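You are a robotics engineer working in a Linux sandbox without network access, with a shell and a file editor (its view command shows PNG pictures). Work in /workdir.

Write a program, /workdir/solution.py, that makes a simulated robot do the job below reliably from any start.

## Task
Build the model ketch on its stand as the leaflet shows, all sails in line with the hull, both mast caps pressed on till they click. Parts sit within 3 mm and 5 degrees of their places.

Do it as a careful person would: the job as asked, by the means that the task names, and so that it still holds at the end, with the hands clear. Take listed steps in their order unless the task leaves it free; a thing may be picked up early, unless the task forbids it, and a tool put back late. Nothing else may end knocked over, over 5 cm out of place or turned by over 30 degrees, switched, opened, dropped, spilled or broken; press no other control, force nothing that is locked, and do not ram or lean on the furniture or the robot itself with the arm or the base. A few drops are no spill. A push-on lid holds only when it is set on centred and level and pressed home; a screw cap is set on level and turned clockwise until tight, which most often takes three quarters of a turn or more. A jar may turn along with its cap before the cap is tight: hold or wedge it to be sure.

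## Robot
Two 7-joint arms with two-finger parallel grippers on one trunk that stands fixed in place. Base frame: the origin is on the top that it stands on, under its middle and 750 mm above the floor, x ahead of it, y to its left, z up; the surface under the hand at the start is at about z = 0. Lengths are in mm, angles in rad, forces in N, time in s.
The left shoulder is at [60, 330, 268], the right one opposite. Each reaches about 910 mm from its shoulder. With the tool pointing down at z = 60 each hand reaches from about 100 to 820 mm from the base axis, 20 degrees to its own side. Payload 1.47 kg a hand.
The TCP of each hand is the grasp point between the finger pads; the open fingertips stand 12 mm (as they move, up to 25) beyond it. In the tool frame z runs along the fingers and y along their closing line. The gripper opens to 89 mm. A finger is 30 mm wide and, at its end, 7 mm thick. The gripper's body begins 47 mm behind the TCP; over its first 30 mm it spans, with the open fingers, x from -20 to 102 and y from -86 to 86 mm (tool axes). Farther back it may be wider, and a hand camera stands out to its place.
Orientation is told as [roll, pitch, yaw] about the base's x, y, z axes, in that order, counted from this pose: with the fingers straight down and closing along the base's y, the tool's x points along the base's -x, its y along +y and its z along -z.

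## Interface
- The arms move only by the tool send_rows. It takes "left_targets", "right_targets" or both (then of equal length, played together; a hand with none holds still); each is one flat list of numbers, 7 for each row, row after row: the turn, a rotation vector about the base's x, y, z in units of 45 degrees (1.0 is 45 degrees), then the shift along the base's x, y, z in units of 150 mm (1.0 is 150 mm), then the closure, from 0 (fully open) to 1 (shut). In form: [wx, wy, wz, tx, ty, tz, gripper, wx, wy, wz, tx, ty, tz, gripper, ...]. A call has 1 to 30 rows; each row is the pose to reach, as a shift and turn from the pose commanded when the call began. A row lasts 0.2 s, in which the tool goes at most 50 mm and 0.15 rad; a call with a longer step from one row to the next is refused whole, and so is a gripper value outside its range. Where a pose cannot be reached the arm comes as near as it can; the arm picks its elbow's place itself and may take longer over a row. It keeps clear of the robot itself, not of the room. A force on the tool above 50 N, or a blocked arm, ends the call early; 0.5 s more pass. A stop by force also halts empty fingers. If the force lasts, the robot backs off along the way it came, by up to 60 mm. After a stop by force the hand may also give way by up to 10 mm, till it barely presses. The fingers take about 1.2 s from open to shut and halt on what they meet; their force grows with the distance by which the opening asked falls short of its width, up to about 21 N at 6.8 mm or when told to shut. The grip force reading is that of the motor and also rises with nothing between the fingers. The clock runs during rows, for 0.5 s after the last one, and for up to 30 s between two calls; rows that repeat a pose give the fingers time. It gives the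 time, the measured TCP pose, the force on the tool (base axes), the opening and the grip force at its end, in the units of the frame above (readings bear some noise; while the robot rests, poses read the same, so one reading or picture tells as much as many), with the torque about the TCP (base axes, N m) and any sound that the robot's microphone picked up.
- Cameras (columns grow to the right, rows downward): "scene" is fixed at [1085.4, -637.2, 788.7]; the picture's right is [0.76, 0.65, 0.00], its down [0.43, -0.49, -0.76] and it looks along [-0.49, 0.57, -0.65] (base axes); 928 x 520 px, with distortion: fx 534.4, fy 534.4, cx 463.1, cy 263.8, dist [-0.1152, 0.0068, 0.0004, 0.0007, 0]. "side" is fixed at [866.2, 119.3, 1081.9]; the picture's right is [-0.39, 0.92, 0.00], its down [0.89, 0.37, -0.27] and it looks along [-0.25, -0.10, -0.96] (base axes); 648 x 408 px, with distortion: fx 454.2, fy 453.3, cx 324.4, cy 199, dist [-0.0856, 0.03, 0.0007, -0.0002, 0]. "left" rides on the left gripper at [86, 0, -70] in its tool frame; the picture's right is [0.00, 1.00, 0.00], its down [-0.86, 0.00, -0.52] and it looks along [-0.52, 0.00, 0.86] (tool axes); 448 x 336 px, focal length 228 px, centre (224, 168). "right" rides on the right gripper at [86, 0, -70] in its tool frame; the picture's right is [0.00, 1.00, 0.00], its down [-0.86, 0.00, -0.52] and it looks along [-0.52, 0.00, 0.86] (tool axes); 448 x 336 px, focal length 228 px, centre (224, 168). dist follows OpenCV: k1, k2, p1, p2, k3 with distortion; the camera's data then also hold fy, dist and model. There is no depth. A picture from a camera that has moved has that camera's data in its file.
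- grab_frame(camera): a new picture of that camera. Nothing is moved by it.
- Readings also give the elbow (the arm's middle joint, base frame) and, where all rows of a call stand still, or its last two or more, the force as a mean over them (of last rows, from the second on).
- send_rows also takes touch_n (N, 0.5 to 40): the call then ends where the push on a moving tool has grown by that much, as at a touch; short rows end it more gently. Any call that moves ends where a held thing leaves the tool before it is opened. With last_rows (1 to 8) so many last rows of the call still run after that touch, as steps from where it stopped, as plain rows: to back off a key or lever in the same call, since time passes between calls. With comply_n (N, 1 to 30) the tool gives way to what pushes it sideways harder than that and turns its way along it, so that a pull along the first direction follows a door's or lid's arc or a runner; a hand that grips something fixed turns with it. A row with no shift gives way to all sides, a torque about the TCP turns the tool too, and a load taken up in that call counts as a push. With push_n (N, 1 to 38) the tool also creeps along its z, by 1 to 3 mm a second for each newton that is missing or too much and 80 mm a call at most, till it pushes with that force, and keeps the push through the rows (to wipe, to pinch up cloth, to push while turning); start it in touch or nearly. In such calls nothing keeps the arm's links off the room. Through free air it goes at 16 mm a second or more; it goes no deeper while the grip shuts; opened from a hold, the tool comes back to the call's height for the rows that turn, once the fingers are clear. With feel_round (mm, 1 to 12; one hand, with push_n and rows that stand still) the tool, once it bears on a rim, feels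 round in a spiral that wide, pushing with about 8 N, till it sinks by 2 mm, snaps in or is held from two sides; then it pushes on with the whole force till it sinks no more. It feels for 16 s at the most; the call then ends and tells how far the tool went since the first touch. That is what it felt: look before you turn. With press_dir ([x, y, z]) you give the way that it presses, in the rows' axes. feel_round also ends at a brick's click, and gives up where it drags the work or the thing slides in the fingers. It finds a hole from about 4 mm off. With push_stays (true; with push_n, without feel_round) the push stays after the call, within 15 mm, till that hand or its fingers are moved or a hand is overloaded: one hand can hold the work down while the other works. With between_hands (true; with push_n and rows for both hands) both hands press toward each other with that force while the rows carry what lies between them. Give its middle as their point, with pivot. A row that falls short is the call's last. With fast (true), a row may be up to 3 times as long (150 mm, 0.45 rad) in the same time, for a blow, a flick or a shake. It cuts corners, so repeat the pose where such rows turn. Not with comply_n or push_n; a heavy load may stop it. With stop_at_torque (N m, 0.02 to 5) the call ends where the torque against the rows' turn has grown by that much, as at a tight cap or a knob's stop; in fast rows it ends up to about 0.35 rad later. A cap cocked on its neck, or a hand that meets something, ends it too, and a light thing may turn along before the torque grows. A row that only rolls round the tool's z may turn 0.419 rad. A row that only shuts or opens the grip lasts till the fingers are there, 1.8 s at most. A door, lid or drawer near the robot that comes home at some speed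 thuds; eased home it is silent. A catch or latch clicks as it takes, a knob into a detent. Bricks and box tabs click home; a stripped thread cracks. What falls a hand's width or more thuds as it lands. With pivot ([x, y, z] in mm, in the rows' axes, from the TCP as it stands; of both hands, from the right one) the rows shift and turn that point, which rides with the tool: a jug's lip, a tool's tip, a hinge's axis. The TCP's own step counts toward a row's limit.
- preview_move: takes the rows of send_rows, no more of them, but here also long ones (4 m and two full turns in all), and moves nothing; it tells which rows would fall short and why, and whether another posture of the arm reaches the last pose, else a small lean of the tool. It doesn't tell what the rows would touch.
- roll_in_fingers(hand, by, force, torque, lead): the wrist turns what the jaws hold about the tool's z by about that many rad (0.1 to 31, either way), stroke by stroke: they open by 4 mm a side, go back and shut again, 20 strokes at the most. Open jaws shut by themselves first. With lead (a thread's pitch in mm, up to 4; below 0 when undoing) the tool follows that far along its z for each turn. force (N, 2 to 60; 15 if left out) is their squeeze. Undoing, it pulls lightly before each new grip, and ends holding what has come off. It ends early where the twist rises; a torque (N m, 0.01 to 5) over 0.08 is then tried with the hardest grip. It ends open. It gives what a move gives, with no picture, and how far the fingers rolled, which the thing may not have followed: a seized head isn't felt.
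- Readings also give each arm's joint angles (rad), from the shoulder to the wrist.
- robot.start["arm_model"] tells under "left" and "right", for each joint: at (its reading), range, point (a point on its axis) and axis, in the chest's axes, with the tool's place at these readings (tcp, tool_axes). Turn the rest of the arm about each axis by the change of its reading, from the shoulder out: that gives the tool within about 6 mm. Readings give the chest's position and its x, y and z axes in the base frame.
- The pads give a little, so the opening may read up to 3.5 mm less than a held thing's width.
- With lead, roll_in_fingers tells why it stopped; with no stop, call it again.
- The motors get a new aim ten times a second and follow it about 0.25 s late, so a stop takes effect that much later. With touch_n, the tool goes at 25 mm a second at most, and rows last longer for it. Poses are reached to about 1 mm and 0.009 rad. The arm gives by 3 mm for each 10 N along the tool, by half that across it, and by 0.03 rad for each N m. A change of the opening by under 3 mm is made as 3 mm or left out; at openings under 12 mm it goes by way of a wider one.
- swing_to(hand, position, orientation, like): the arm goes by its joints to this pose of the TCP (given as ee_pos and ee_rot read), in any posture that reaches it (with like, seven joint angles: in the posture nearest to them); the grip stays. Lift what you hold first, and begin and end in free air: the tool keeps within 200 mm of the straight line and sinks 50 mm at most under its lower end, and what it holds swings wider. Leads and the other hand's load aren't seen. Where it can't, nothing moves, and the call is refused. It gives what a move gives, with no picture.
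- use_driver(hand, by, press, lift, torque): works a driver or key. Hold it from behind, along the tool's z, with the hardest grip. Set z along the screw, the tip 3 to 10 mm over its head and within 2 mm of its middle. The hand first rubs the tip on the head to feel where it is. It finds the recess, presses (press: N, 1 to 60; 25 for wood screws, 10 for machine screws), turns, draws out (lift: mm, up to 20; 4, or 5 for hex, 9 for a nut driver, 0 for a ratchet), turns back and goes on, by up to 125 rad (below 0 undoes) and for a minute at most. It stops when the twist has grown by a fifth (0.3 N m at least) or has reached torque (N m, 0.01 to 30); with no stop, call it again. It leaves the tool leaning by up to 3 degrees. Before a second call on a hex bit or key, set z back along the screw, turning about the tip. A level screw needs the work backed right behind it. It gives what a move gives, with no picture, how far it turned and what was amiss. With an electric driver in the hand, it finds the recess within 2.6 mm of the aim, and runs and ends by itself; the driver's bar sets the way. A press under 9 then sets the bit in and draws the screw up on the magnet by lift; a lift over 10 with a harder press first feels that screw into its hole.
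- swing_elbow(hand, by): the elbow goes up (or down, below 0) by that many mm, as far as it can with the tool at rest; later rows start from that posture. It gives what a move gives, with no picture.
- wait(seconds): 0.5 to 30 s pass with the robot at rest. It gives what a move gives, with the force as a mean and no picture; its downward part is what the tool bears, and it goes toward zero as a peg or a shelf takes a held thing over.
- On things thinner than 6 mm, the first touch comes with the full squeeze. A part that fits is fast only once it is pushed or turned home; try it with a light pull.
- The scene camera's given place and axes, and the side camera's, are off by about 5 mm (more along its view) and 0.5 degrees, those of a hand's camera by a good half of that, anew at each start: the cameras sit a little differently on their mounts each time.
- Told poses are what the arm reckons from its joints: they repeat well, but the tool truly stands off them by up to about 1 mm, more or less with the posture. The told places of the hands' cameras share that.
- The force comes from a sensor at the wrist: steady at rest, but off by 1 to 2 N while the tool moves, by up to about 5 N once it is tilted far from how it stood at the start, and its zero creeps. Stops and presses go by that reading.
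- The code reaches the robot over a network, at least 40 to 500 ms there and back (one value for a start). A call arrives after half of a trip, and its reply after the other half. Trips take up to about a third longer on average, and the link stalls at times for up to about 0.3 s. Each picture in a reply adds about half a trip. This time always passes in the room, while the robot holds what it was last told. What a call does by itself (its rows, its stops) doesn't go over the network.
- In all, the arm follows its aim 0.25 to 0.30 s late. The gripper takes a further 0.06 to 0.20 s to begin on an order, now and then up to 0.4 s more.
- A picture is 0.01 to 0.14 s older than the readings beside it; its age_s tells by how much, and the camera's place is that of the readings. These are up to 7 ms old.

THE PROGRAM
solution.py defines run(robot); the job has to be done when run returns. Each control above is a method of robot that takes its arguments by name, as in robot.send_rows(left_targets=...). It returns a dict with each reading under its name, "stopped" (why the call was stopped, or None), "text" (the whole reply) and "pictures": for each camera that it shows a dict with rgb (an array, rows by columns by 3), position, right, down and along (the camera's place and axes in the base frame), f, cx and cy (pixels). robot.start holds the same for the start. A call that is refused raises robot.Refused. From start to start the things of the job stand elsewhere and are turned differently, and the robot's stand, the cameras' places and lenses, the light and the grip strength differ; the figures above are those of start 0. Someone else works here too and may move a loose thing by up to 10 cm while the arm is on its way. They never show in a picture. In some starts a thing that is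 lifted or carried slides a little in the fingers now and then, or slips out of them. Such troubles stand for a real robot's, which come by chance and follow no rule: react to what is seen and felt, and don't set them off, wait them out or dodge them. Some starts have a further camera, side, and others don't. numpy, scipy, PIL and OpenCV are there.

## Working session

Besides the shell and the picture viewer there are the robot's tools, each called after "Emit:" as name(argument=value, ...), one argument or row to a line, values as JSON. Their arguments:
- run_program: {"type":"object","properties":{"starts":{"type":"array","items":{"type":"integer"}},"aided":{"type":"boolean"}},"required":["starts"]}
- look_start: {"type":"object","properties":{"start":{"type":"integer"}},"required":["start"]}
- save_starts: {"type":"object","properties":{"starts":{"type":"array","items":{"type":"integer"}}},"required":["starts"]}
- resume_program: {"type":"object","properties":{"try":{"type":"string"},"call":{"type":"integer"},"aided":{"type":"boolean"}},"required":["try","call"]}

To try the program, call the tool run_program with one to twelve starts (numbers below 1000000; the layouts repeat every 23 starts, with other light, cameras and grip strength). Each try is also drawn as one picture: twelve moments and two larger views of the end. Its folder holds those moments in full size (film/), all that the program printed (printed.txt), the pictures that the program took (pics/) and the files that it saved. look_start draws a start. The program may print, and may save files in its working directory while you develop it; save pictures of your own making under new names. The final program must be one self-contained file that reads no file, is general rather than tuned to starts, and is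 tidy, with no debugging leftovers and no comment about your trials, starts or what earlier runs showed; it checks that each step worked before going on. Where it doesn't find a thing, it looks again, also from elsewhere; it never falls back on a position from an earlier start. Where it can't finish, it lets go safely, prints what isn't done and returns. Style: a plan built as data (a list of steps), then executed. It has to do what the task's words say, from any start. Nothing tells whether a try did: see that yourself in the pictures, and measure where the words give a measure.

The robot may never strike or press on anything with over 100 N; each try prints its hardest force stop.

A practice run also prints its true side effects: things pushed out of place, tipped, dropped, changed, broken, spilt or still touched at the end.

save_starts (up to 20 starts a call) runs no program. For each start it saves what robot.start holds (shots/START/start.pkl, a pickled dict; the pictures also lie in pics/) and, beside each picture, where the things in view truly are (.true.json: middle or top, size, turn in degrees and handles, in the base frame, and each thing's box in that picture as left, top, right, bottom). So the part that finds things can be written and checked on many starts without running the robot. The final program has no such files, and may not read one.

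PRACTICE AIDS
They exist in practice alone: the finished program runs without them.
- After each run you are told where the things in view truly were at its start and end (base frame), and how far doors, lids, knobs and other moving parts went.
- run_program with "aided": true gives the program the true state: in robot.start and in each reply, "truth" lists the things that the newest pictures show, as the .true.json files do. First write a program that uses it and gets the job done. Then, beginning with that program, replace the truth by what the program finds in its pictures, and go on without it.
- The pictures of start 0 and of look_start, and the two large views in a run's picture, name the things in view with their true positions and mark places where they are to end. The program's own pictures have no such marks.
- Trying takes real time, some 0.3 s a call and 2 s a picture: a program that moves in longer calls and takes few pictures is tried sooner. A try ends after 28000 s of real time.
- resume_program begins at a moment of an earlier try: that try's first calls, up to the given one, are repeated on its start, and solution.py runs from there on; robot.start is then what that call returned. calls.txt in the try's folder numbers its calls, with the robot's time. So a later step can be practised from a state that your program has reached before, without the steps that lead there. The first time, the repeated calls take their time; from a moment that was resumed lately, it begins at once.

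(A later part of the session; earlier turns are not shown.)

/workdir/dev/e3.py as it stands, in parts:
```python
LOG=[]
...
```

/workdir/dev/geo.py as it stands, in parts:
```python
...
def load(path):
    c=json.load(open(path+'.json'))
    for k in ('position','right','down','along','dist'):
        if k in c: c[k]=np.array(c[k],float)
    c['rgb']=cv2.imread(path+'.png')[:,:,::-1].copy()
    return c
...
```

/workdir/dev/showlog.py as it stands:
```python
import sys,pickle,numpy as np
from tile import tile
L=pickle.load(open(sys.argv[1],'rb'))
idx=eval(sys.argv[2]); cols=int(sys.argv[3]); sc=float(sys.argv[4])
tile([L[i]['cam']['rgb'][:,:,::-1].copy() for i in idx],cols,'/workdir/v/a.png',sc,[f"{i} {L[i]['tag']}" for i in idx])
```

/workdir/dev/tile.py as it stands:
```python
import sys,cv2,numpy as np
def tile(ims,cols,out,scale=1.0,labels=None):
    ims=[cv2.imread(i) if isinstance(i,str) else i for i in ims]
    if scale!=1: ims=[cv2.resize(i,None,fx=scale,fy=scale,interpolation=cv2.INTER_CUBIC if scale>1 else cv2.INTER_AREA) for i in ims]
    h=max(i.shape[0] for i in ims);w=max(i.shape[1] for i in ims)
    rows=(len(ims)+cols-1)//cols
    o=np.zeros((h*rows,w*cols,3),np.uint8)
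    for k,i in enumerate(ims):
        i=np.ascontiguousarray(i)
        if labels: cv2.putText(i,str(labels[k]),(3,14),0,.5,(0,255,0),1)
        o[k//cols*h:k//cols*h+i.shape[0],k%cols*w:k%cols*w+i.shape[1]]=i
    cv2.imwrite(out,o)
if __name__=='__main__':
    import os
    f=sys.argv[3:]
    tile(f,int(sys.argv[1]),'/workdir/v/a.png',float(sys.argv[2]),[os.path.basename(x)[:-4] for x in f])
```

Emit:
run_program(
  starts=[7],
  aided=true,
)

```text
start 7: the program ran to its end; ended at 209 s after 187 calls; force stops 0; side effects: none; picture: runs/006_start7/film.png
truly, at the start (base frame, mm): red lower hull middle [699.0, -433.0, 28.0], turned -105.0 degrees; blue upper hull middle [675.0, 180.0, 34.0], turned 90.0 degrees; rudder middle [600.0, -402.0, 49.0], turned 90.0 degrees; bowsprit middle [600.0, 259.0, 25.0], turned -85.0 degrees; deck cabin middle [587.0, -507.0, 15.0], turned 172.0 degrees; lifebuoy middle [717.0, -172.0, 15.0], turned 50.0 degrees; water cask middle [705.0, -68.0, 21.0], turned 180.0 degrees; dinghy middle [558.0, 165.0, 19.0], turned 107.0 degrees; fore hatch middle [540.0, 277.0, 18.0], turned -132.0 degrees; long mast middle [525.0, 345.0, 109.0], turned 90.0 degrees; short mast middle [525.0, -445.0, 71.0], turned 90.0 degrees; large sail middle [410.0, -346.0, 75.0], turned 90.0 degrees; topsail middle [410.0, 306.0, 42.0], turned 90.0 degrees; small sail middle [495.0, -349.0, 63.0], turned 90.0 degrees; foresail middle [490.0, 238.0, 84.0], turned 90.0 degrees; mast cap middle [672.0, -76.0, 18.0], turned -97.0 degrees
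truly, at the end (base frame, mm): red lower hull middle [698.0, -434.0, 28.0], turned -105.0 degrees; blue upper hull middle [675.0, 180.0, 34.0], turned 90.0 degrees; rudder middle [600.0, -402.0, 49.0], turned 90.0 degrees; bowsprit middle [600.0, 259.0, 25.0], turned -85.0 degrees; deck cabin middle [587.0, -507.0, 15.0], turned 172.0 degrees; lifebuoy middle [717.0, -172.0, 15.0], turned 50.0 degrees; water cask middle [705.0, -68.0, 21.0], turned -180.0 degrees; dinghy middle [558.0, 165.0, 19.0], turned 107.0 degrees; fore hatch middle [540.0, 277.0, 18.0], turned -132.0 degrees; long mast middle [525.0, 345.0, 109.0], turned 90.0 degrees; short mast middle [525.0, -445.0, 71.0], turned 89.0 degrees; large sail middle [410.0, -347.0, 75.0], turned 90.0 degrees; topsail middle [410.0, 306.0, 42.0], turned 90.0 degrees; small sail middle [495.0, -349.0, 62.0], turned 91.0 degrees; foresail middle [490.0, 238.0, 84.0], turned 90.0 degrees; mast cap middle [672.0, -77.0, 18.0], turned -97.0 degrees
', 'centre': [587.0, -507.0, 15.0], 'size': [37.0, 31.0, 29.0], 'yaw': 172.0, 'tilt': 0, 'foot_top_z': [0.0, 29.0]}, {'name': 'lifebuoy', 'centre': [717.0, -172.0, 15.0], 'size': [24.0, 23.0, 8.0], 'yaw': 50.0, 'tilt': 0, 'foot_top_z': [11.0, 19.0]}, {'name': 'water cask', 'centre': [705.0, -68.0, 21.0], 'size': [16.0, 16.0, 20.0], 'yaw': 180.0, 'tilt': 0, 'foot_top_z': [11.0, 31.0]}, {'name': 'dinghy', 'centre': [558.0, 165.0, 19.0], 'size': [54.0, 24.0, 16.0], 'yaw': 107.0, 'tilt': 0, 'foot_top_z': [11.0, 27.0]}, {'name': 'fore hatch', 'centre': [540.0, 277.0, 18.0], 'size': [22.0, 22.0, 14.0], 'yaw': -132.0, 'tilt': 0, 'foot_top_z': [11.0, 25.0]}, {'name': 'long mast', 'centre': [525.0, 345.0, 109.0], 'size': [8.0, 8.0, 196.0], 'yaw': 90.0, 'tilt': 0, 'foot_top_z': [11.0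, 207.0]}, {'name': 'short mast', 'centre': [525.0, -445.0, 71.0], 'size': [8.0, 8.0, 120.0], 'yaw': 90.0, 'tilt': 0, 'foot_top_z': [11.0, 131.0]}, {'name': 'large sail', 'centre': [410.0, -346.0, 75.0], 'size': [135.0, 14.0, 132.0], 'yaw': 90.0, 'tilt': 1, 'foot_top_z': [8.0, 143.0]}, {'name': 'topsail', 'centre': [410.0, 306.0, 42.0], 'size': [91.0, 14.0, 63.0], 'yaw': 90.0, 'tilt': 1, 'foot_top_z': [10.0, 74.0]}, {'name': 'small sail', 'centre': [495.0, -349.0, 63.0], 'size': [90.0, 14.0, 105.0], 'yaw': 90.0, 'tilt': 1, 'foot_top_z': [9.0, 116.0]}, {'name': 'foresail', 'centre': [490.0, 238.0, 84.0], 'size': [139.0, 3.0, 150.0], 'yaw': 90.0, 'tilt': 2, 'foot_top_z': [6.0, 162.0]}, {'name': 'mast cap', 'centre': [672.0, -76.0, 18.0], 'size': [15.0, 15.0, 19.0], 'yaw': -97.0, 'tilt': 87, 'foot_top_z': [8.0, 28.0]}], 'pictures': {}}
0 88.8 31.6
0.2 70.7 33.0
0.4 52.9 34.4
0.6 35.9 35.9
0.8 18.1 37.4
1 0.0 38.8
right STOP None want [ 595.1 -515.1   63.9] at [ 596.4 -513.4   70.9]
right STOP None want [ 596.4 -513.4  200. ] at [ 595.3 -515.2  193.1]
0 88.8 137.7
0.2 70.7 139.1
0.4 52.9 140.5
0.6 35.9 141.9
0.8 18.1 143.3
1 0.0 144.6
left STOP None want [683.6  79.3 240. ] at [621.6 107.1 240. ]
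left STOP None want [683.6  79.3  91. ] at [623.4 106.6 230.4]
left STOP None want [683.6 179.3  91. ] at [637.2 125.1 194.7]
left STOP None want [637.2 125.1 240. ] at [634.7 126.3 205. ]
left STOP None want [683.6 279.3 240. ] at [636.4 135.1 207.3]
left STOP None want [683.6 279.3  91. ] at [662.5 222.2 136.5]
left STOP None want [662.5 222.2 240. ] at [660.1 222.8 147.2]
left STOP None want [675.   60.4 240. ] at [674.7  82.2 239.8]
left STOP None want [674.9  60.4 240. ] at [673.7  60.6 202.7]
```

```bash
cd /workdir/dev; head -c 1200 ../runs/006_start7/printed.txt; python3 showlog.py ../runs/006_start7/log.pkl "[14,15,16,17,18,19,20,21,22,23,24,26]" 4 1.05
```

```text
{'stopped': None, 'text': 'right hand would fall short: row 3 (row 3: joint 7 at its end (1 is at the shoulder); short by 165.0 mm and 0.506 rad; no clear posture reaches the last pose from here)', 'right hand would fall short': 'row 3 (row 3: joint 7 at its end (1 is at the shoulder); short by 165.0 mm and 0.506 rad; no clear posture reaches the last pose from here)', 'truth': [{'name': 'red lower hull', 'centre': [699.0, -433.0, 28.0], 'size': [295.0, 54.0, 34.0], 'yaw': -105.0, 'tilt': 0, 'foot_top_z': [11.0, 45.0]}, {'name': 'blue upper hull', 'centre': [675.0, 180.0, 34.0], 'size': [321.0, 58.0, 46.0], 'yaw': 90.0, 'tilt': 0, 'foot_top_z': [11.0, 57.0]}, {'name': 'rudder', 'centre': [600.0, -402.0, 49.0], 'size': [66.0, 12.0, 68.0], 'yaw': 90.0, 'tilt': 3, 'foot_top_z': [13.0, 84.0]}, {'name': 'bowsprit', 'centre': [600.0, 259.0, 25.0], 'size': [8.0, 8.0, 95.0], 'yaw': -85.0, 'tilt': 90, 'foot_top_z': [21.0, 29.0]}, {'name': 'deck cabin', 'centre': [587.0, -507.0, 15.0], 'size': [37.0, 31.0, 29.0], 'yaw': 172.0, 'tilt': 0, 'foot_top_z': [0.0, 29.0]}, {'name': 'lifebuoy', 'centre': [717.0, -172.0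, 15.0], 'size': [24.0, 23.0, 8.0], 'yaw': 50.0, 'tilt': 0, 'foot_top_z': [11.0, 19
```

View /workdir/v/a.png

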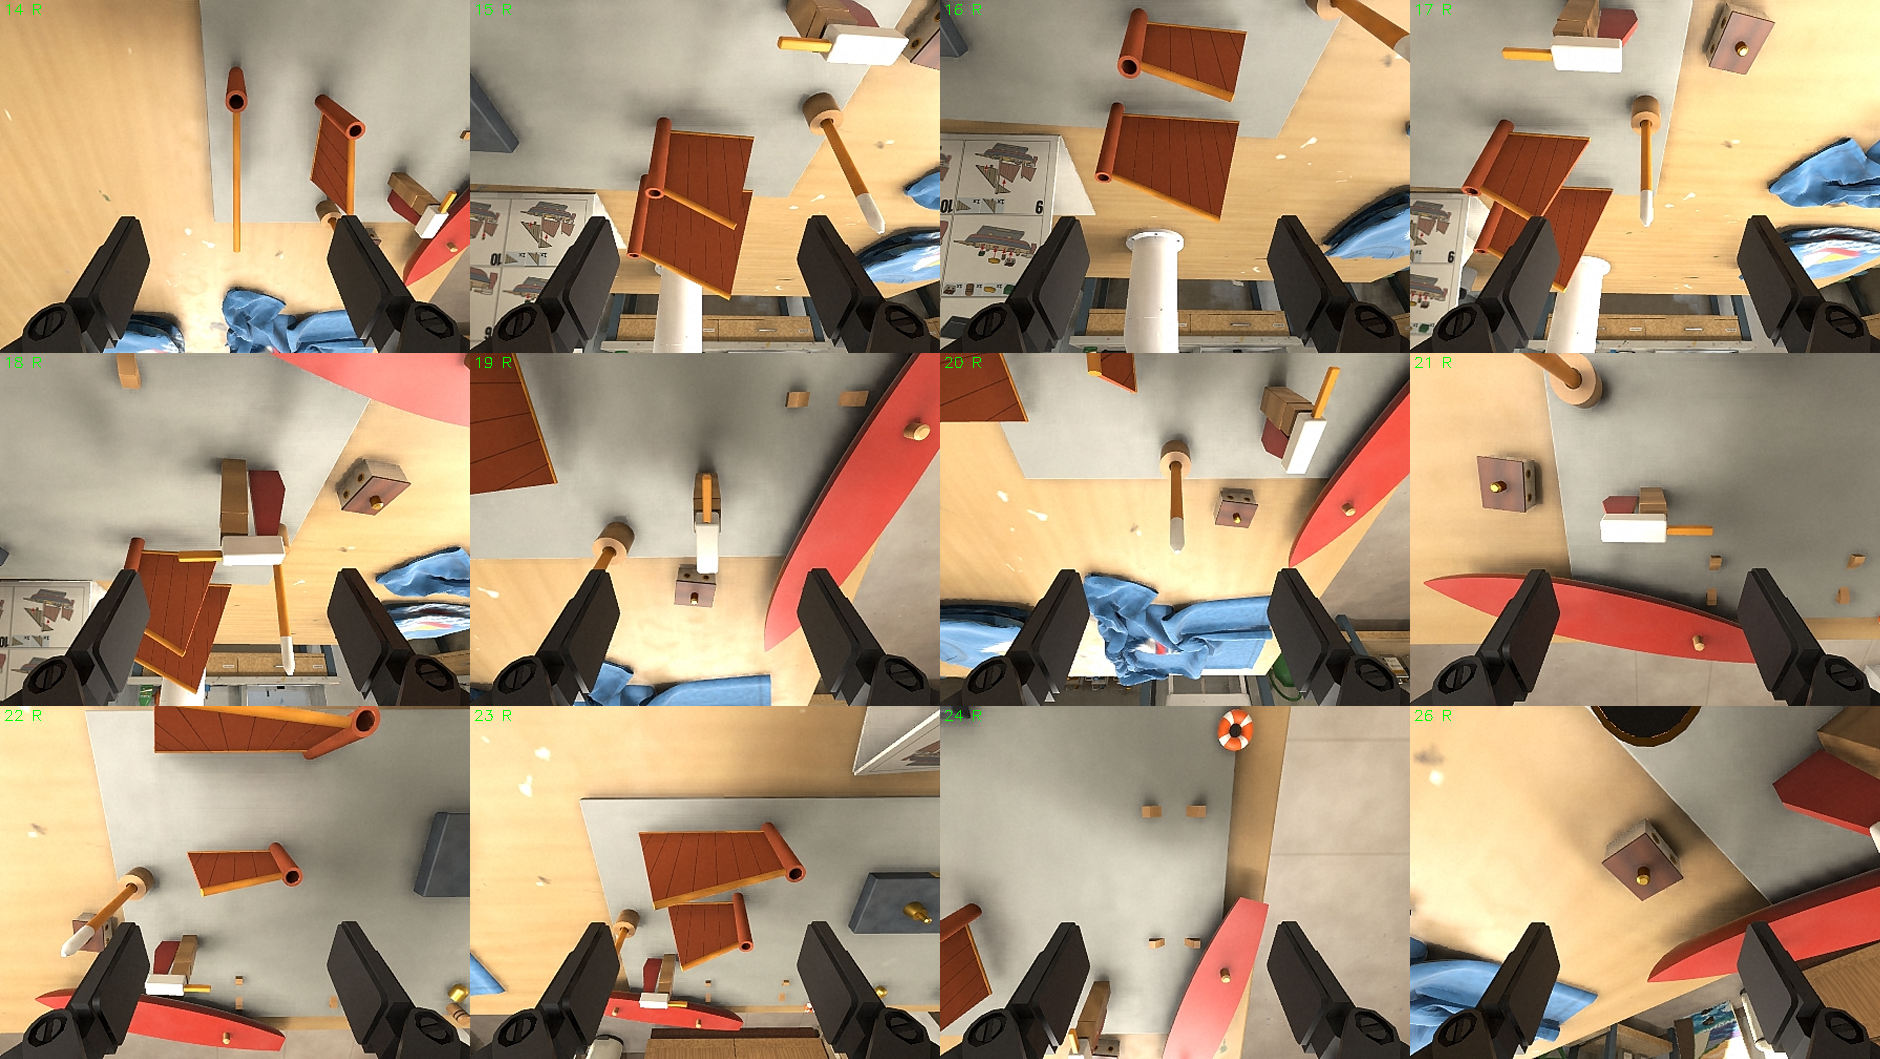

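```bash
cd /workdir/dev; python3 showlog.py ../runs/006_start7/log.pkl "[42,43,47,48,49,50,51,52,53,54,55,32,36,38,40,41]" 4 1.0
```

```text
(no output)
```

View /workdir/v/a.png

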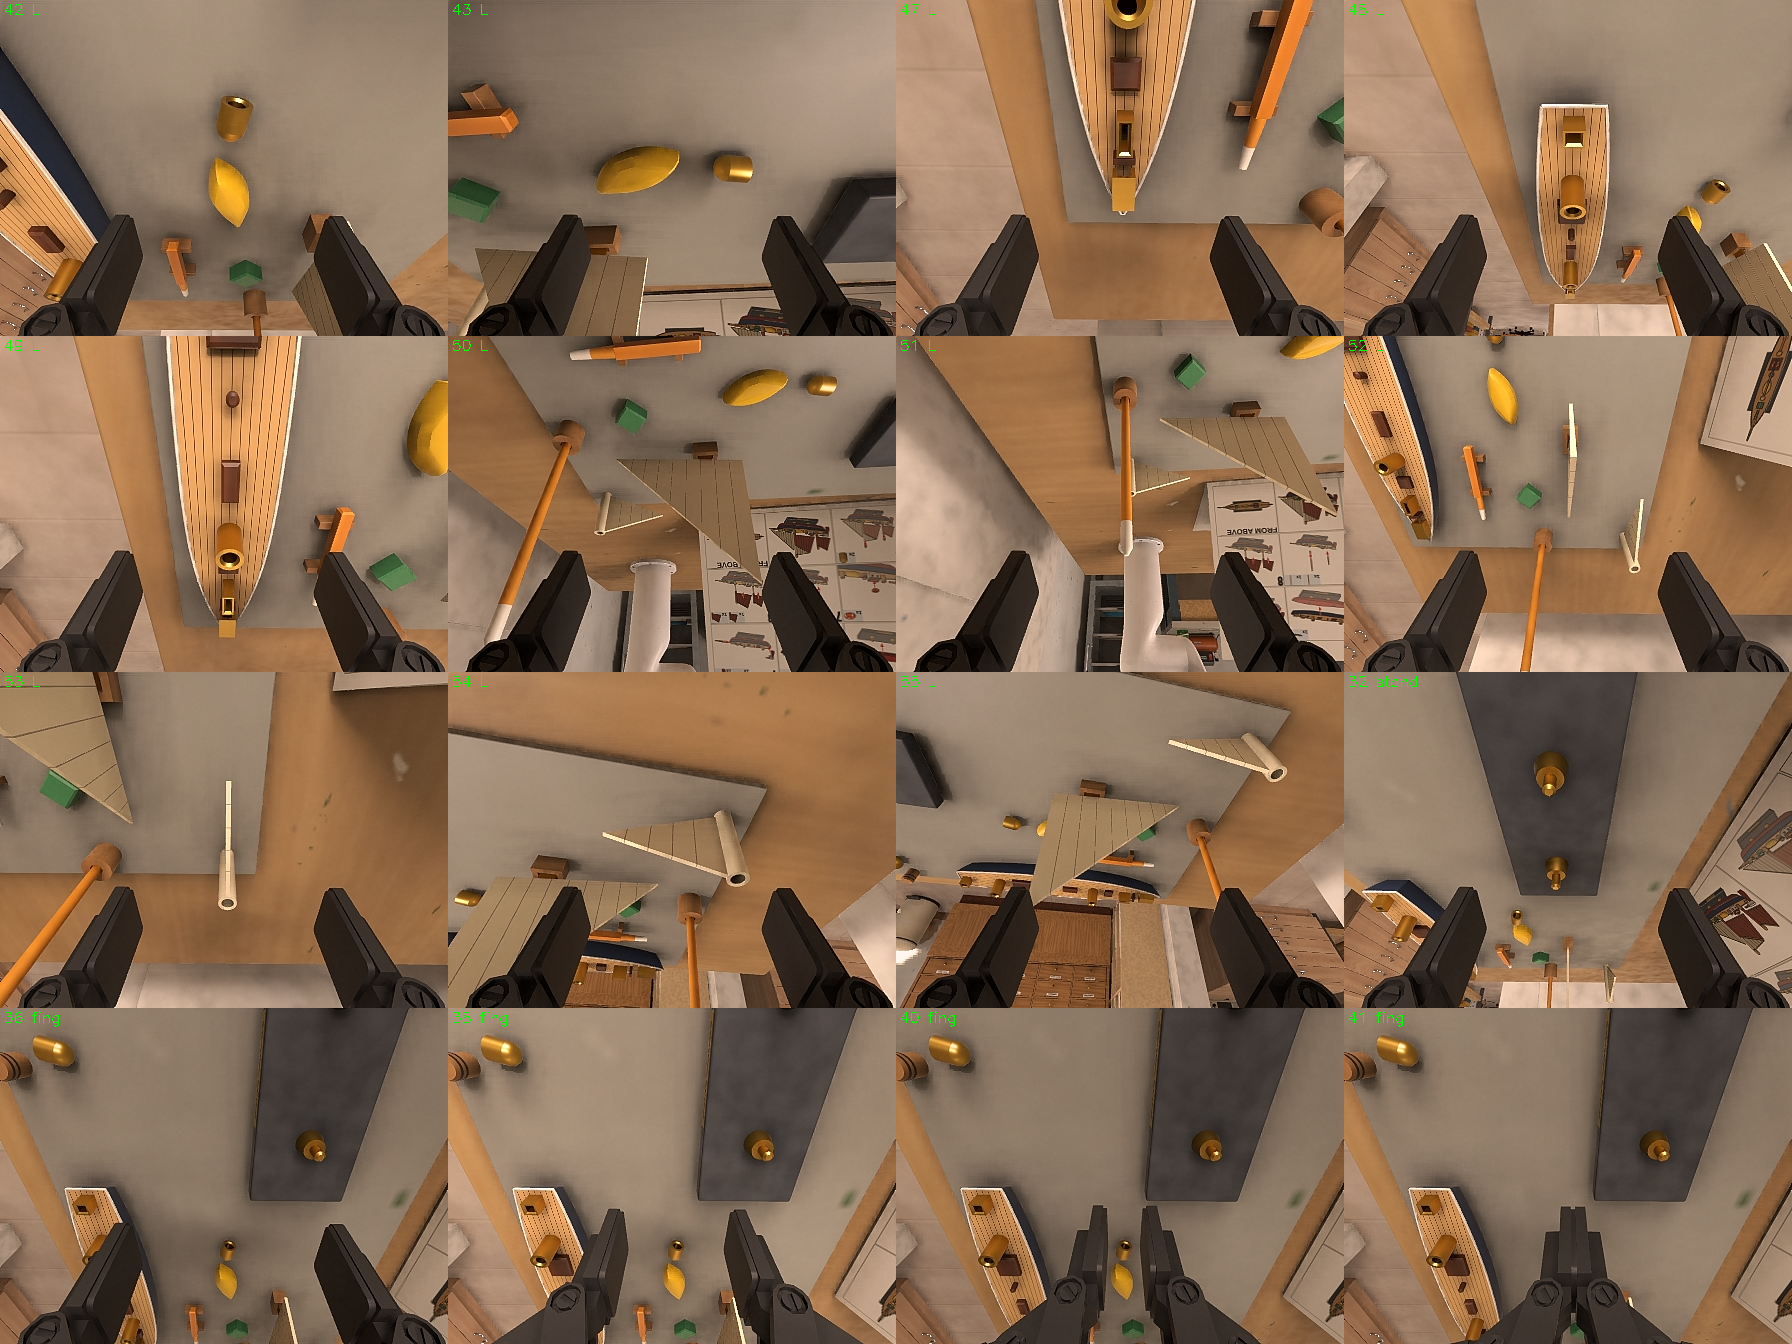

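```bash
cd /workdir/dev
cat > p1_core.py <<'EOF'
"""Builds the model ketch on its stand, step by step as the leaflet shows."""
import itertools
import re
from dataclasses import dataclass, field

import cv2
import numpy as np
from scipy.spatial import ConvexHull, cKDTree
from scipy.spatial.transform import Rotation

# ---------------------------------------------------------------- frames (mm, 4 x 4 poses)

EX, EY, EZ = np.eye(3)
TOOL_DOWN = np.diag([-1.0, 1.0, -1.0, 1.0])


def unit(v):
    v = np.asarray(v, float)
    return v / np.maximum(np.linalg.norm(v, axis=-1, keepdims=True), 1e-12)


def shift(x=0.0, y=0.0, z=0.0):
    pose = np.eye(4)
    pose[:3, 3] = x, y, z
    return pose


def turn(axis, degrees=None):
    """A turn about an axis; without degrees, the axis is a rotation vector in rad."""
    vector = np.asarray(axis, float) if degrees is None else unit(axis) * np.radians(degrees)
    pose = np.eye(4)
    pose[:3, :3] = cv2.Rodrigues(vector)[0]
    return pose


def twist(d):
    """The pose for a shift (mm) and a rotation vector (degrees)."""
    return shift(*d[:3]) @ turn(np.radians(d[3:6]))


def inv(pose):
    out = np.eye(4)
    out[:3, :3] = pose[:3, :3].T
    out[:3, 3] = -pose[:3, :3].T @ pose[:3, 3]
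    return out


def apply(pose, points):
    return np.asarray(points, float) @ pose[:3, :3].T + pose[:3, 3]


def rotvec(pose):
    return Rotation.from_matrix(pose[:3, :3]).as_rotvec()


def gap(a, b):
    """How far two poses are apart: mm and degrees."""
    return np.linalg.norm(a[:3, 3] - b[:3, 3]), np.degrees(np.linalg.norm(rotvec(inv(a) @ b)))


def angle(u, v):
    return np.degrees(np.arccos(np.clip(unit(u) @ unit(v), -1, 1)))


def between(a, b, s):
    pose = turn(rotvec(b @ inv(a)) * s) @ a
    pose[:3, 3] = a[:3, 3] + (b[:3, 3] - a[:3, 3]) * s
    return pose


def align(u, v):
    """The least turn that takes direction u to direction v."""
    axis = np.cross(unit(u), unit(v))
    if np.linalg.norm(axis) < 1e-6:
        axis = np.cross(u, EX if abs(unit(u)[0]) < 0.9 else EY)
    return turn(axis, angle(u, v))


def about(point, rotation):
    return shift(*point) @ rotation @ shift(*-np.asarray(point, float))


def heading(pose):
    return np.degrees(np.arctan2(pose[1, 0], pose[0, 0]))


# ---------------------------------------------------------------- shapes

class Solid:
    """A convex body lofted through rings of corners. A flat one (one ring) is a mere outline."""

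    def __init__(self, rings, colour=None, drawn=True):
        rings = np.asarray(rings, float)
        self.colour, self.drawn = colour, drawn
        self.corners = rings.reshape(-1, 3)
        count, size = rings.shape[:2]
        ring, step = np.arange(size), (np.arange(size) + 1) % size
        ends = [unit(np.cross(r - r.mean(0), r[step] - r.mean(0)).sum(0)) for r in (rings[0], rings[-1])]
        if count == 1:
            self.planes = None
            self.edges = np.c_[ring, step]
            self.normals = np.tile(ends[0], (size, 2, 1))
            self.sharp = np.ones(size, bool)
            return
        hand = np.sign(ends[0] @ (rings[-1].mean(0) - rings[0].mean(0)))
        sides = hand * unit(np.cross(rings[1:, step] - rings[:-1], rings[1:] - rings[:-1, step]))
        bands = np.concatenate([np.tile(-hand * ends[0], (1, size, 1)), sides, np.tile(hand * ends[1], (1, size, 1))])
        edges = [np.c_[ring, step] + k * size for k in range(count)]
        normals = [np.stack([bands[k], bands[k + 1]], 1) for k in range(count)]
        edges += [np.c_[ring, ring + size] + k * size for k in range(count - 1)]
        normals += [np.stack([sides[k], sides[k, ring - 1]], 1) for k in range(count - 1)]
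        self.edges, self.normals = np.concatenate(edges), np.concatenate(normals)
        self.sharp = (self.normals[:, 0] * self.normals[:, 1]).sum(1) < 0.6
        self.planes = np.unique(ConvexHull(self.corners).equations.round(4), axis=0)
        self.middle = (self.corners.min(0) + self.corners.max(0)) / 2
        self.radius = np.linalg.norm(self.corners - self.middle, axis=1).max()

    def depth(self, points):
        """How far points lie inside (below 0: at least so far outside)."""
        return -(points @ self.planes[:, :3].T + self.planes[:, 3]).max(1)

    def hides(self, eye, points, slack):
        """Which of the points this body hides from the eye."""
        rays = points - eye
        along = np.clip(rays @ (self.middle - eye) / (rays * rays).sum(1), 0, 1)
        near = np.flatnonzero(np.linalg.norm(eye + rays * along[:, None] - self.middle, axis=1) < self.radius + 3)
        hidden = np.zeros(len(points), bool)
        if len(near):
            rate = rays[near] @ self.planes[:, :3].T
            rate[rate == 0] = 1e-9
            cut = -(self.planes[:, :3] @ eye + self.planes[:, 3] + slack) / rate
            enter = np.where(rate < 0, cut, 0).max(1)
            hidden[near] = enter < np.where(rate > 0, cut, 1).min(1).clip(max=1)
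        return hidden


def rectangle(x0, x1, y0, y1, z):
    return [(x0, y0, z), (x1, y0, z), (x1, y1, z), (x0, y1, z)]


def circle(x, y, z, radius, corners=20):
    a = np.linspace(0, 2 * np.pi, corners, endpoint=False)
    radius = radius * 2 / (1 + np.cos(np.pi / corners))
    return np.c_[x + radius * np.cos(a), y + radius * np.sin(a), np.full(corners, z)]


def box(x0, x1, half, z0, z1, colour, y=0.0, **more):
    return Solid([rectangle(x0, x1, y - half, y + half, z) for z in (z0, z1)], colour, **more)


def lathe(x, profile, colour, y=0.0, pose=np.eye(4), **more):
    """A round body from pairs of height and radius."""
    return Solid([apply(pose, circle(x, y, z, r)) for z, r in profile], colour, **more)


def plate(outline, half, colour, **more):
    """A plate in the plane y = 0 from pairs of x and z."""
    return Solid([[(x, y, z) for x, z in outline] for y in (-half, half)], colour, **more)


def mark(outline):
    return Solid([outline])


class Shape:
    """A rigid thing made of solids, with sample points on its edges and on its skin."""

    def __init__(self, *solids, spacing=2.0):
        self.solids = [s for s in solids if s.planes is not None]
        self.corners = np.concatenate([s.corners for s in solids])
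        low, high = self.corners.min(0), self.corners.max(0)
        self.middle, self.size = (low + high) / 2, high - low
        self.radius = np.linalg.norm(self.corners - self.middle, axis=1).max()
        starts = np.cumsum([0] + [len(s.corners) for s in solids])
        drawn = [(s, start) for s, start in zip(solids, starts) if s.drawn] or [(solids[0], 0)]
        edges = np.concatenate([s.edges + start for s, start in drawn])
        spans = self.corners[edges[:, 1]] - self.corners[edges[:, 0]]
        lengths = np.linalg.norm(spans, axis=1)
        counts = np.where(lengths > 0.3, np.maximum(1, np.round(lengths / spacing)), 0).astype(int)
        owner = np.repeat(np.arange(len(edges)), counts)
        self.ends = edges[owner]
        self.share = np.concatenate([(np.arange(n) + 0.5) / max(n, 1) for n in counts])[:, None]
        self.points = self.corners[self.ends[:, 0]] + spans[owner] * self.share
        self.tangents = unit(spans)[owner]
        self.lengths = (lengths / np.maximum(counts, 1))[owner]
        self.normals = np.concatenate([s.normals for s, _ in drawn])[owner]
        self.sharp = np.concatenate([s.sharp for s, _ in drawn])[owner]

    def hides(self, eye, points, slack):
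        hidden = np.zeros(len(points), bool)
        for solid in self.solids:
            rest = np.flatnonzero(~hidden)
            hidden[rest] = solid.hides(eye, points[rest], slack)
        return hidden

    def outline(self, eye):
        """The edge samples that an eye at this place (in the shape's frame) sees."""
        facing = np.einsum("nij,nj->ni", self.normals, eye - self.points) > 0
        index = np.flatnonzero((facing[:, 0] != facing[:, 1]) | (self.sharp & facing[:, 0]))
        return index[~self.hides(eye, self.points[index], 0.12)]
EOF
cat > p3_view.py <<'EOF'


# ---------------------------------------------------------------- pictures and fitting

def camera_pose(picture):
    pose = np.eye(4)
    axes = np.array([picture[k] for k in ("right", "down", "along")], float).T
    pose[:3, :3] = Rotation.from_matrix(axes).as_matrix()
    pose[:3, 3] = picture["position"]
    return pose


@dataclass(eq=False)
class Body:
    """A pose that can be fitted: a part, or a camera's mount. It is told in its carrier's frame."""
    pose: np.ndarray
    shape: Shape = None
    name: str = ""
    carrier: str = None


class View:
    """A picture with its camera: a mount on a tool that stood at a known pose."""

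    def __init__(self, picture, mount, tool=np.eye(4), side=None, opening=None):
        self.mount, self.tool, self.side, self.opening = mount, tool, side, opening
        self.focal = np.array([picture["f"], picture.get("fy", picture["f"])], float)
        self.centre = np.array([picture["cx"], picture["cy"]], float) - 0.5
        rgb = np.ascontiguousarray(picture["rgb"])
        if picture.get("dist") is not None:
            matrix = np.array([[self.focal[0], 0, self.centre[0]], [0, self.focal[1], self.centre[1]], [0, 0, 1]])
            rgb = cv2.undistort(rgb, matrix, np.asarray(picture["dist"], float))
        self.rgb = rgb
        self.size = np.array(rgb.shape[1::-1])
        smooth = cv2.GaussianBlur(rgb.astype(np.float32), (0, 0), 0.7)
        light = smooth.mean(2)
        tone = 60 * np.log(smooth + 25)
        self.image = np.dstack([0.5 * light, tone[..., 0] - tone[..., 1], tone[..., 1] - tone[..., 2]])
        self.image[..., 1:] *= 1.5

    @property
    def pose(self):
        return self.tool @ self.mount.pose

    def place(self, body):
        """A body's pose in the camera's frame."""
        return inv(self.mount.pose if body.carrier == self.side and self.side else self.pose) @ body.pose

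    def pixels(self, points):
        """Pixels of points given in the camera's frame."""
        return points[..., :2] / np.maximum(points[..., 2:], 1e-3) * self.focal + self.centre

    def project(self, points):
        return self.pixels(apply(inv(self.pose), points))

    def inside(self, pixels, border=3):
        return ((pixels > border) & (pixels < self.size - 1 - border)).all(-1)

    def rays(self, pixels):
        flat = (np.asarray(pixels, float) - self.centre) / self.focal
        return unit(np.concatenate([flat, np.ones_like(flat[..., :1])], -1) @ self.pose[:3, :3].T)

    def on_level(self, pixels, z):
        rays, eye = self.rays(pixels), self.pose[:3, 3]
        return eye + rays * (z - eye[2]) / np.minimum(rays[..., 2:], -1e-3)

    def sample(self, pixels, image=None):
        """The image's values at pixels given as a 2-D array of (u, v)."""
        pixels = pixels.astype(np.float32)
        return cv2.remap(self.image if image is None else image, pixels[..., 0], pixels[..., 1],
                         cv2.INTER_LINEAR, borderMode=cv2.BORDER_REPLICATE)

    def hidden(self, points, blockers):
        """Which points (camera frame) lie behind one of the blocking bodies."""
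        hidden = np.zeros(len(points), bool)
        for other in blockers:
            back = inv(self.place(other))
            eye, local = back[:3, 3], apply(back, points)
            rays = unit(local - eye)
            to_middle = other.shape.middle - eye
            near = np.linalg.norm(to_middle - rays * (rays @ to_middle)[:, None], axis=1) < other.shape.radius + 3
            near &= ~hidden
            if near.any():
                hidden[near] = other.shape.hides(eye, local[near], -1.0 if other.name == "finger" else 0.3)
        return hidden

    def edges(self, body, blockers=()):
        """A body's visible edge samples: index, pixel, normal in the picture and length in pixels."""
        pose = self.place(body)
        index = body.shape.outline(inv(pose)[:3, 3])
        points = apply(pose, body.shape.points[index])
        keep = (points[:, 2] > 20) & self.inside(self.pixels(points))
        index, points = index[keep], points[keep]
        keep = ~self.hidden(points, [b for b in blockers if b is not body])
        index, points = index[keep], points[keep]
        pixels = self.pixels(points)
        along = self.pixels(points + body.shape.tangents[index] @ pose[:3, :3].T * 0.1) - pixels
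        lengths = np.linalg.norm(along, axis=1) * 10 * body.shape.lengths[index]
        return index, pixels, unit(along)[:, ::-1] * (1, -1), lengths

    def contrast(self, pixels, normals, offsets):
        """The strength of the colour step across edges, at offsets (pixels) along their normals."""
        lines = pixels[:, None] + normals[:, None] * np.asarray(offsets)[None, :, None]
        across, along = 0.5 * normals[:, None], normals[:, None, ::-1] * (1, -1)
        step = sum(self.sample(lines + across + k * along) - self.sample(lines - across + k * along) for k in (-1, 0, 1))
        return np.linalg.norm(step, axis=2) / 3

    def match(self, pixels, normals, reach):
        """For each edge sample, the offset of the likeliest edge in the picture and the trust in it."""
        offsets = np.arange(-reach - 1, reach + 1.01, 0.5)
        strength = self.contrast(pixels, normals, offsets)
        before, here, after = strength[:, :-2], strength[:, 1:-1], strength[:, 2:]
        worth = (here >= before) * (here > after) * here / (here + 8) * np.exp(-0.5 * (offsets[1:-1] / reach) ** 2)
        rows, best = np.arange(len(pixels)), worth.argmax(1)
        a, b, c = before[rows, best], here[rows, best], after[rows, best]
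        offset = offsets[best + 1] + 0.25 * np.clip((a - c) / np.minimum(a - 2 * b + c, -1e-6), -1, 1)
        return offset, (worth[rows, best] > 0) * b ** 2 / (b ** 2 + 16)
EOF
cat > devlib.py <<'EOF'
import pickle,sys,os,json
import numpy as np
np.set_printoptions(precision=2,suppress=True,linewidth=170)
from tile import tile
G={}
for f in ('p1_core.py','p2_parts.py','p3_view.py','p4_fit.py'):
    f=os.path.join(os.path.dirname(os.path.abspath(__file__)),f)
    if os.path.exists(f): exec(compile(open(f).read(),f,'exec'),globals())
def tool_of(e):
    T=np.eye(4);T[:3,:3]=e['R'];T[:3,3]=e['p'];return T@TOOL_DOWN
def load_log(path):
    L=pickle.load(open(path,'rb')); M={};told={}
    for side in ('left','right'):
        ms=[inv(tool_of(e))@camera_pose(e['cam']) for e in L if e['side']==side]
        if not ms: continue
        m=np.eye(4);m[:3,3]=np.median([x[:3,3] for x in ms],0);m[:3,:3]=Rotation.from_matrix([x[:3,:3] for x in ms]).mean().as_matrix()
        told[side]=m;M[side]=Body(m.copy())
    V=[View(e['cam'],M[e['side']],camera_pose(e['cam'])@inv(told[e['side']]),e['side'],e.get('open',88.8)) for e in L]
    return L,V,M
def overlay(v,bodies,blockers=(),scale=3,crop=None,gain=1.0,lines=True):
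    im=cv2.resize(np.clip(v.rgb[:,:,::-1]*gain,0,255).astype(np.uint8),None,fx=scale,fy=scale,interpolation=cv2.INTER_CUBIC)
    allp=[]
    for b in bodies:
        idx,px,n,l=v.edges(b,list(blockers)+list(bodies))
        allp.append(px)
        if lines:
          for p in (px+.5)*scale-.5:
            cv2.circle(im,(int(round(p[0])),int(round(p[1]))),1 if scale>2 else 0,(255,0,255) if b.name=='finger' else (255,255,0),-1)
    if crop:
        p=allp[0]; c=(p.min(0)+p.max(0))/2 if len(p) else v.centre
        w,h=crop; x=int(np.clip(c[0]-w/2,0,v.size[0]-w));y=int(np.clip(c[1]-h/2,0,v.size[1]-h))
        im=im[int(y*scale):int((y+h)*scale),int(x*scale):int((x+w)*scale)]
    return im
def ortho(v,T,x0,x1,y0,y1,s=5,grid=10,gain=1.0):
    "picture rectified on plane z=0 of frame T; x right, y up"
    X,Y=np.meshgrid(np.arange(x0,x1,1/s),np.arange(y1,y0,-1/s))
    P=apply(T,np.stack([X,Y,0*X],-1))
    px=v.project(P).astype(np.float32)
    im=cv2.remap(np.clip(v.rgb[:,:,::-1]*gain,0,255).astype(np.uint8),px[...,0],px[...,1],cv2.INTER_CUBIC)
    o=im.copy()
    for x in range(int(np.ceil(x0/grid))*grid,int(x1),grid):
        cv2.line(o,(int((x-x0)*s),0),(int((x-x0)*s),im.shape[0]),(255,255,0),1)
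        if x%(2*grid)==0: cv2.putText(im,str(x),(int((x-x0)*s)+1,10),0,.38,(0,255,0),1)
    for y in range(int(np.ceil(y0/grid))*grid,int(y1),grid):
        cv2.line(o,(0,int((y1-y)*s)),(im.shape[1],int((y1-y)*s)),(255,255,0),1)
        if y%(2*grid)==0: cv2.putText(im,str(y),(0,int((y1-y)*s)-1),0,.38,(0,255,0),1)
    return cv2.addWeighted(im,.7,o,.3,0)
EOF
python3 -c "
from devlib import *
L,V,M=load_log('../runs/006_start7/log.pkl')
for s in M: print(M[s].pose)
ims=[cv2.resize(np.clip(V[i].rgb[185:336,40:240,::-1]*2.2,0,255).astype(np.uint8),None,fx=3,fy=3,interpolation=cv2.INTER_CUBIC) for i in (8,9,10,11,12,13)]
tile(ims,3,'../v/a.png')
"
```

```text
[[  0.    -0.86  -0.52  85.35]
 [  1.     0.     0.     0.22]
 [ -0.    -0.52   0.86 -69.87]
 [  0.     0.     0.     1.  ]]
[[  0.    -0.86  -0.52  86.69]
 [  1.     0.     0.    -0.09]
 [  0.    -0.52   0.86 -71.22]
 [  0.     0.     0.     1.  ]]
```

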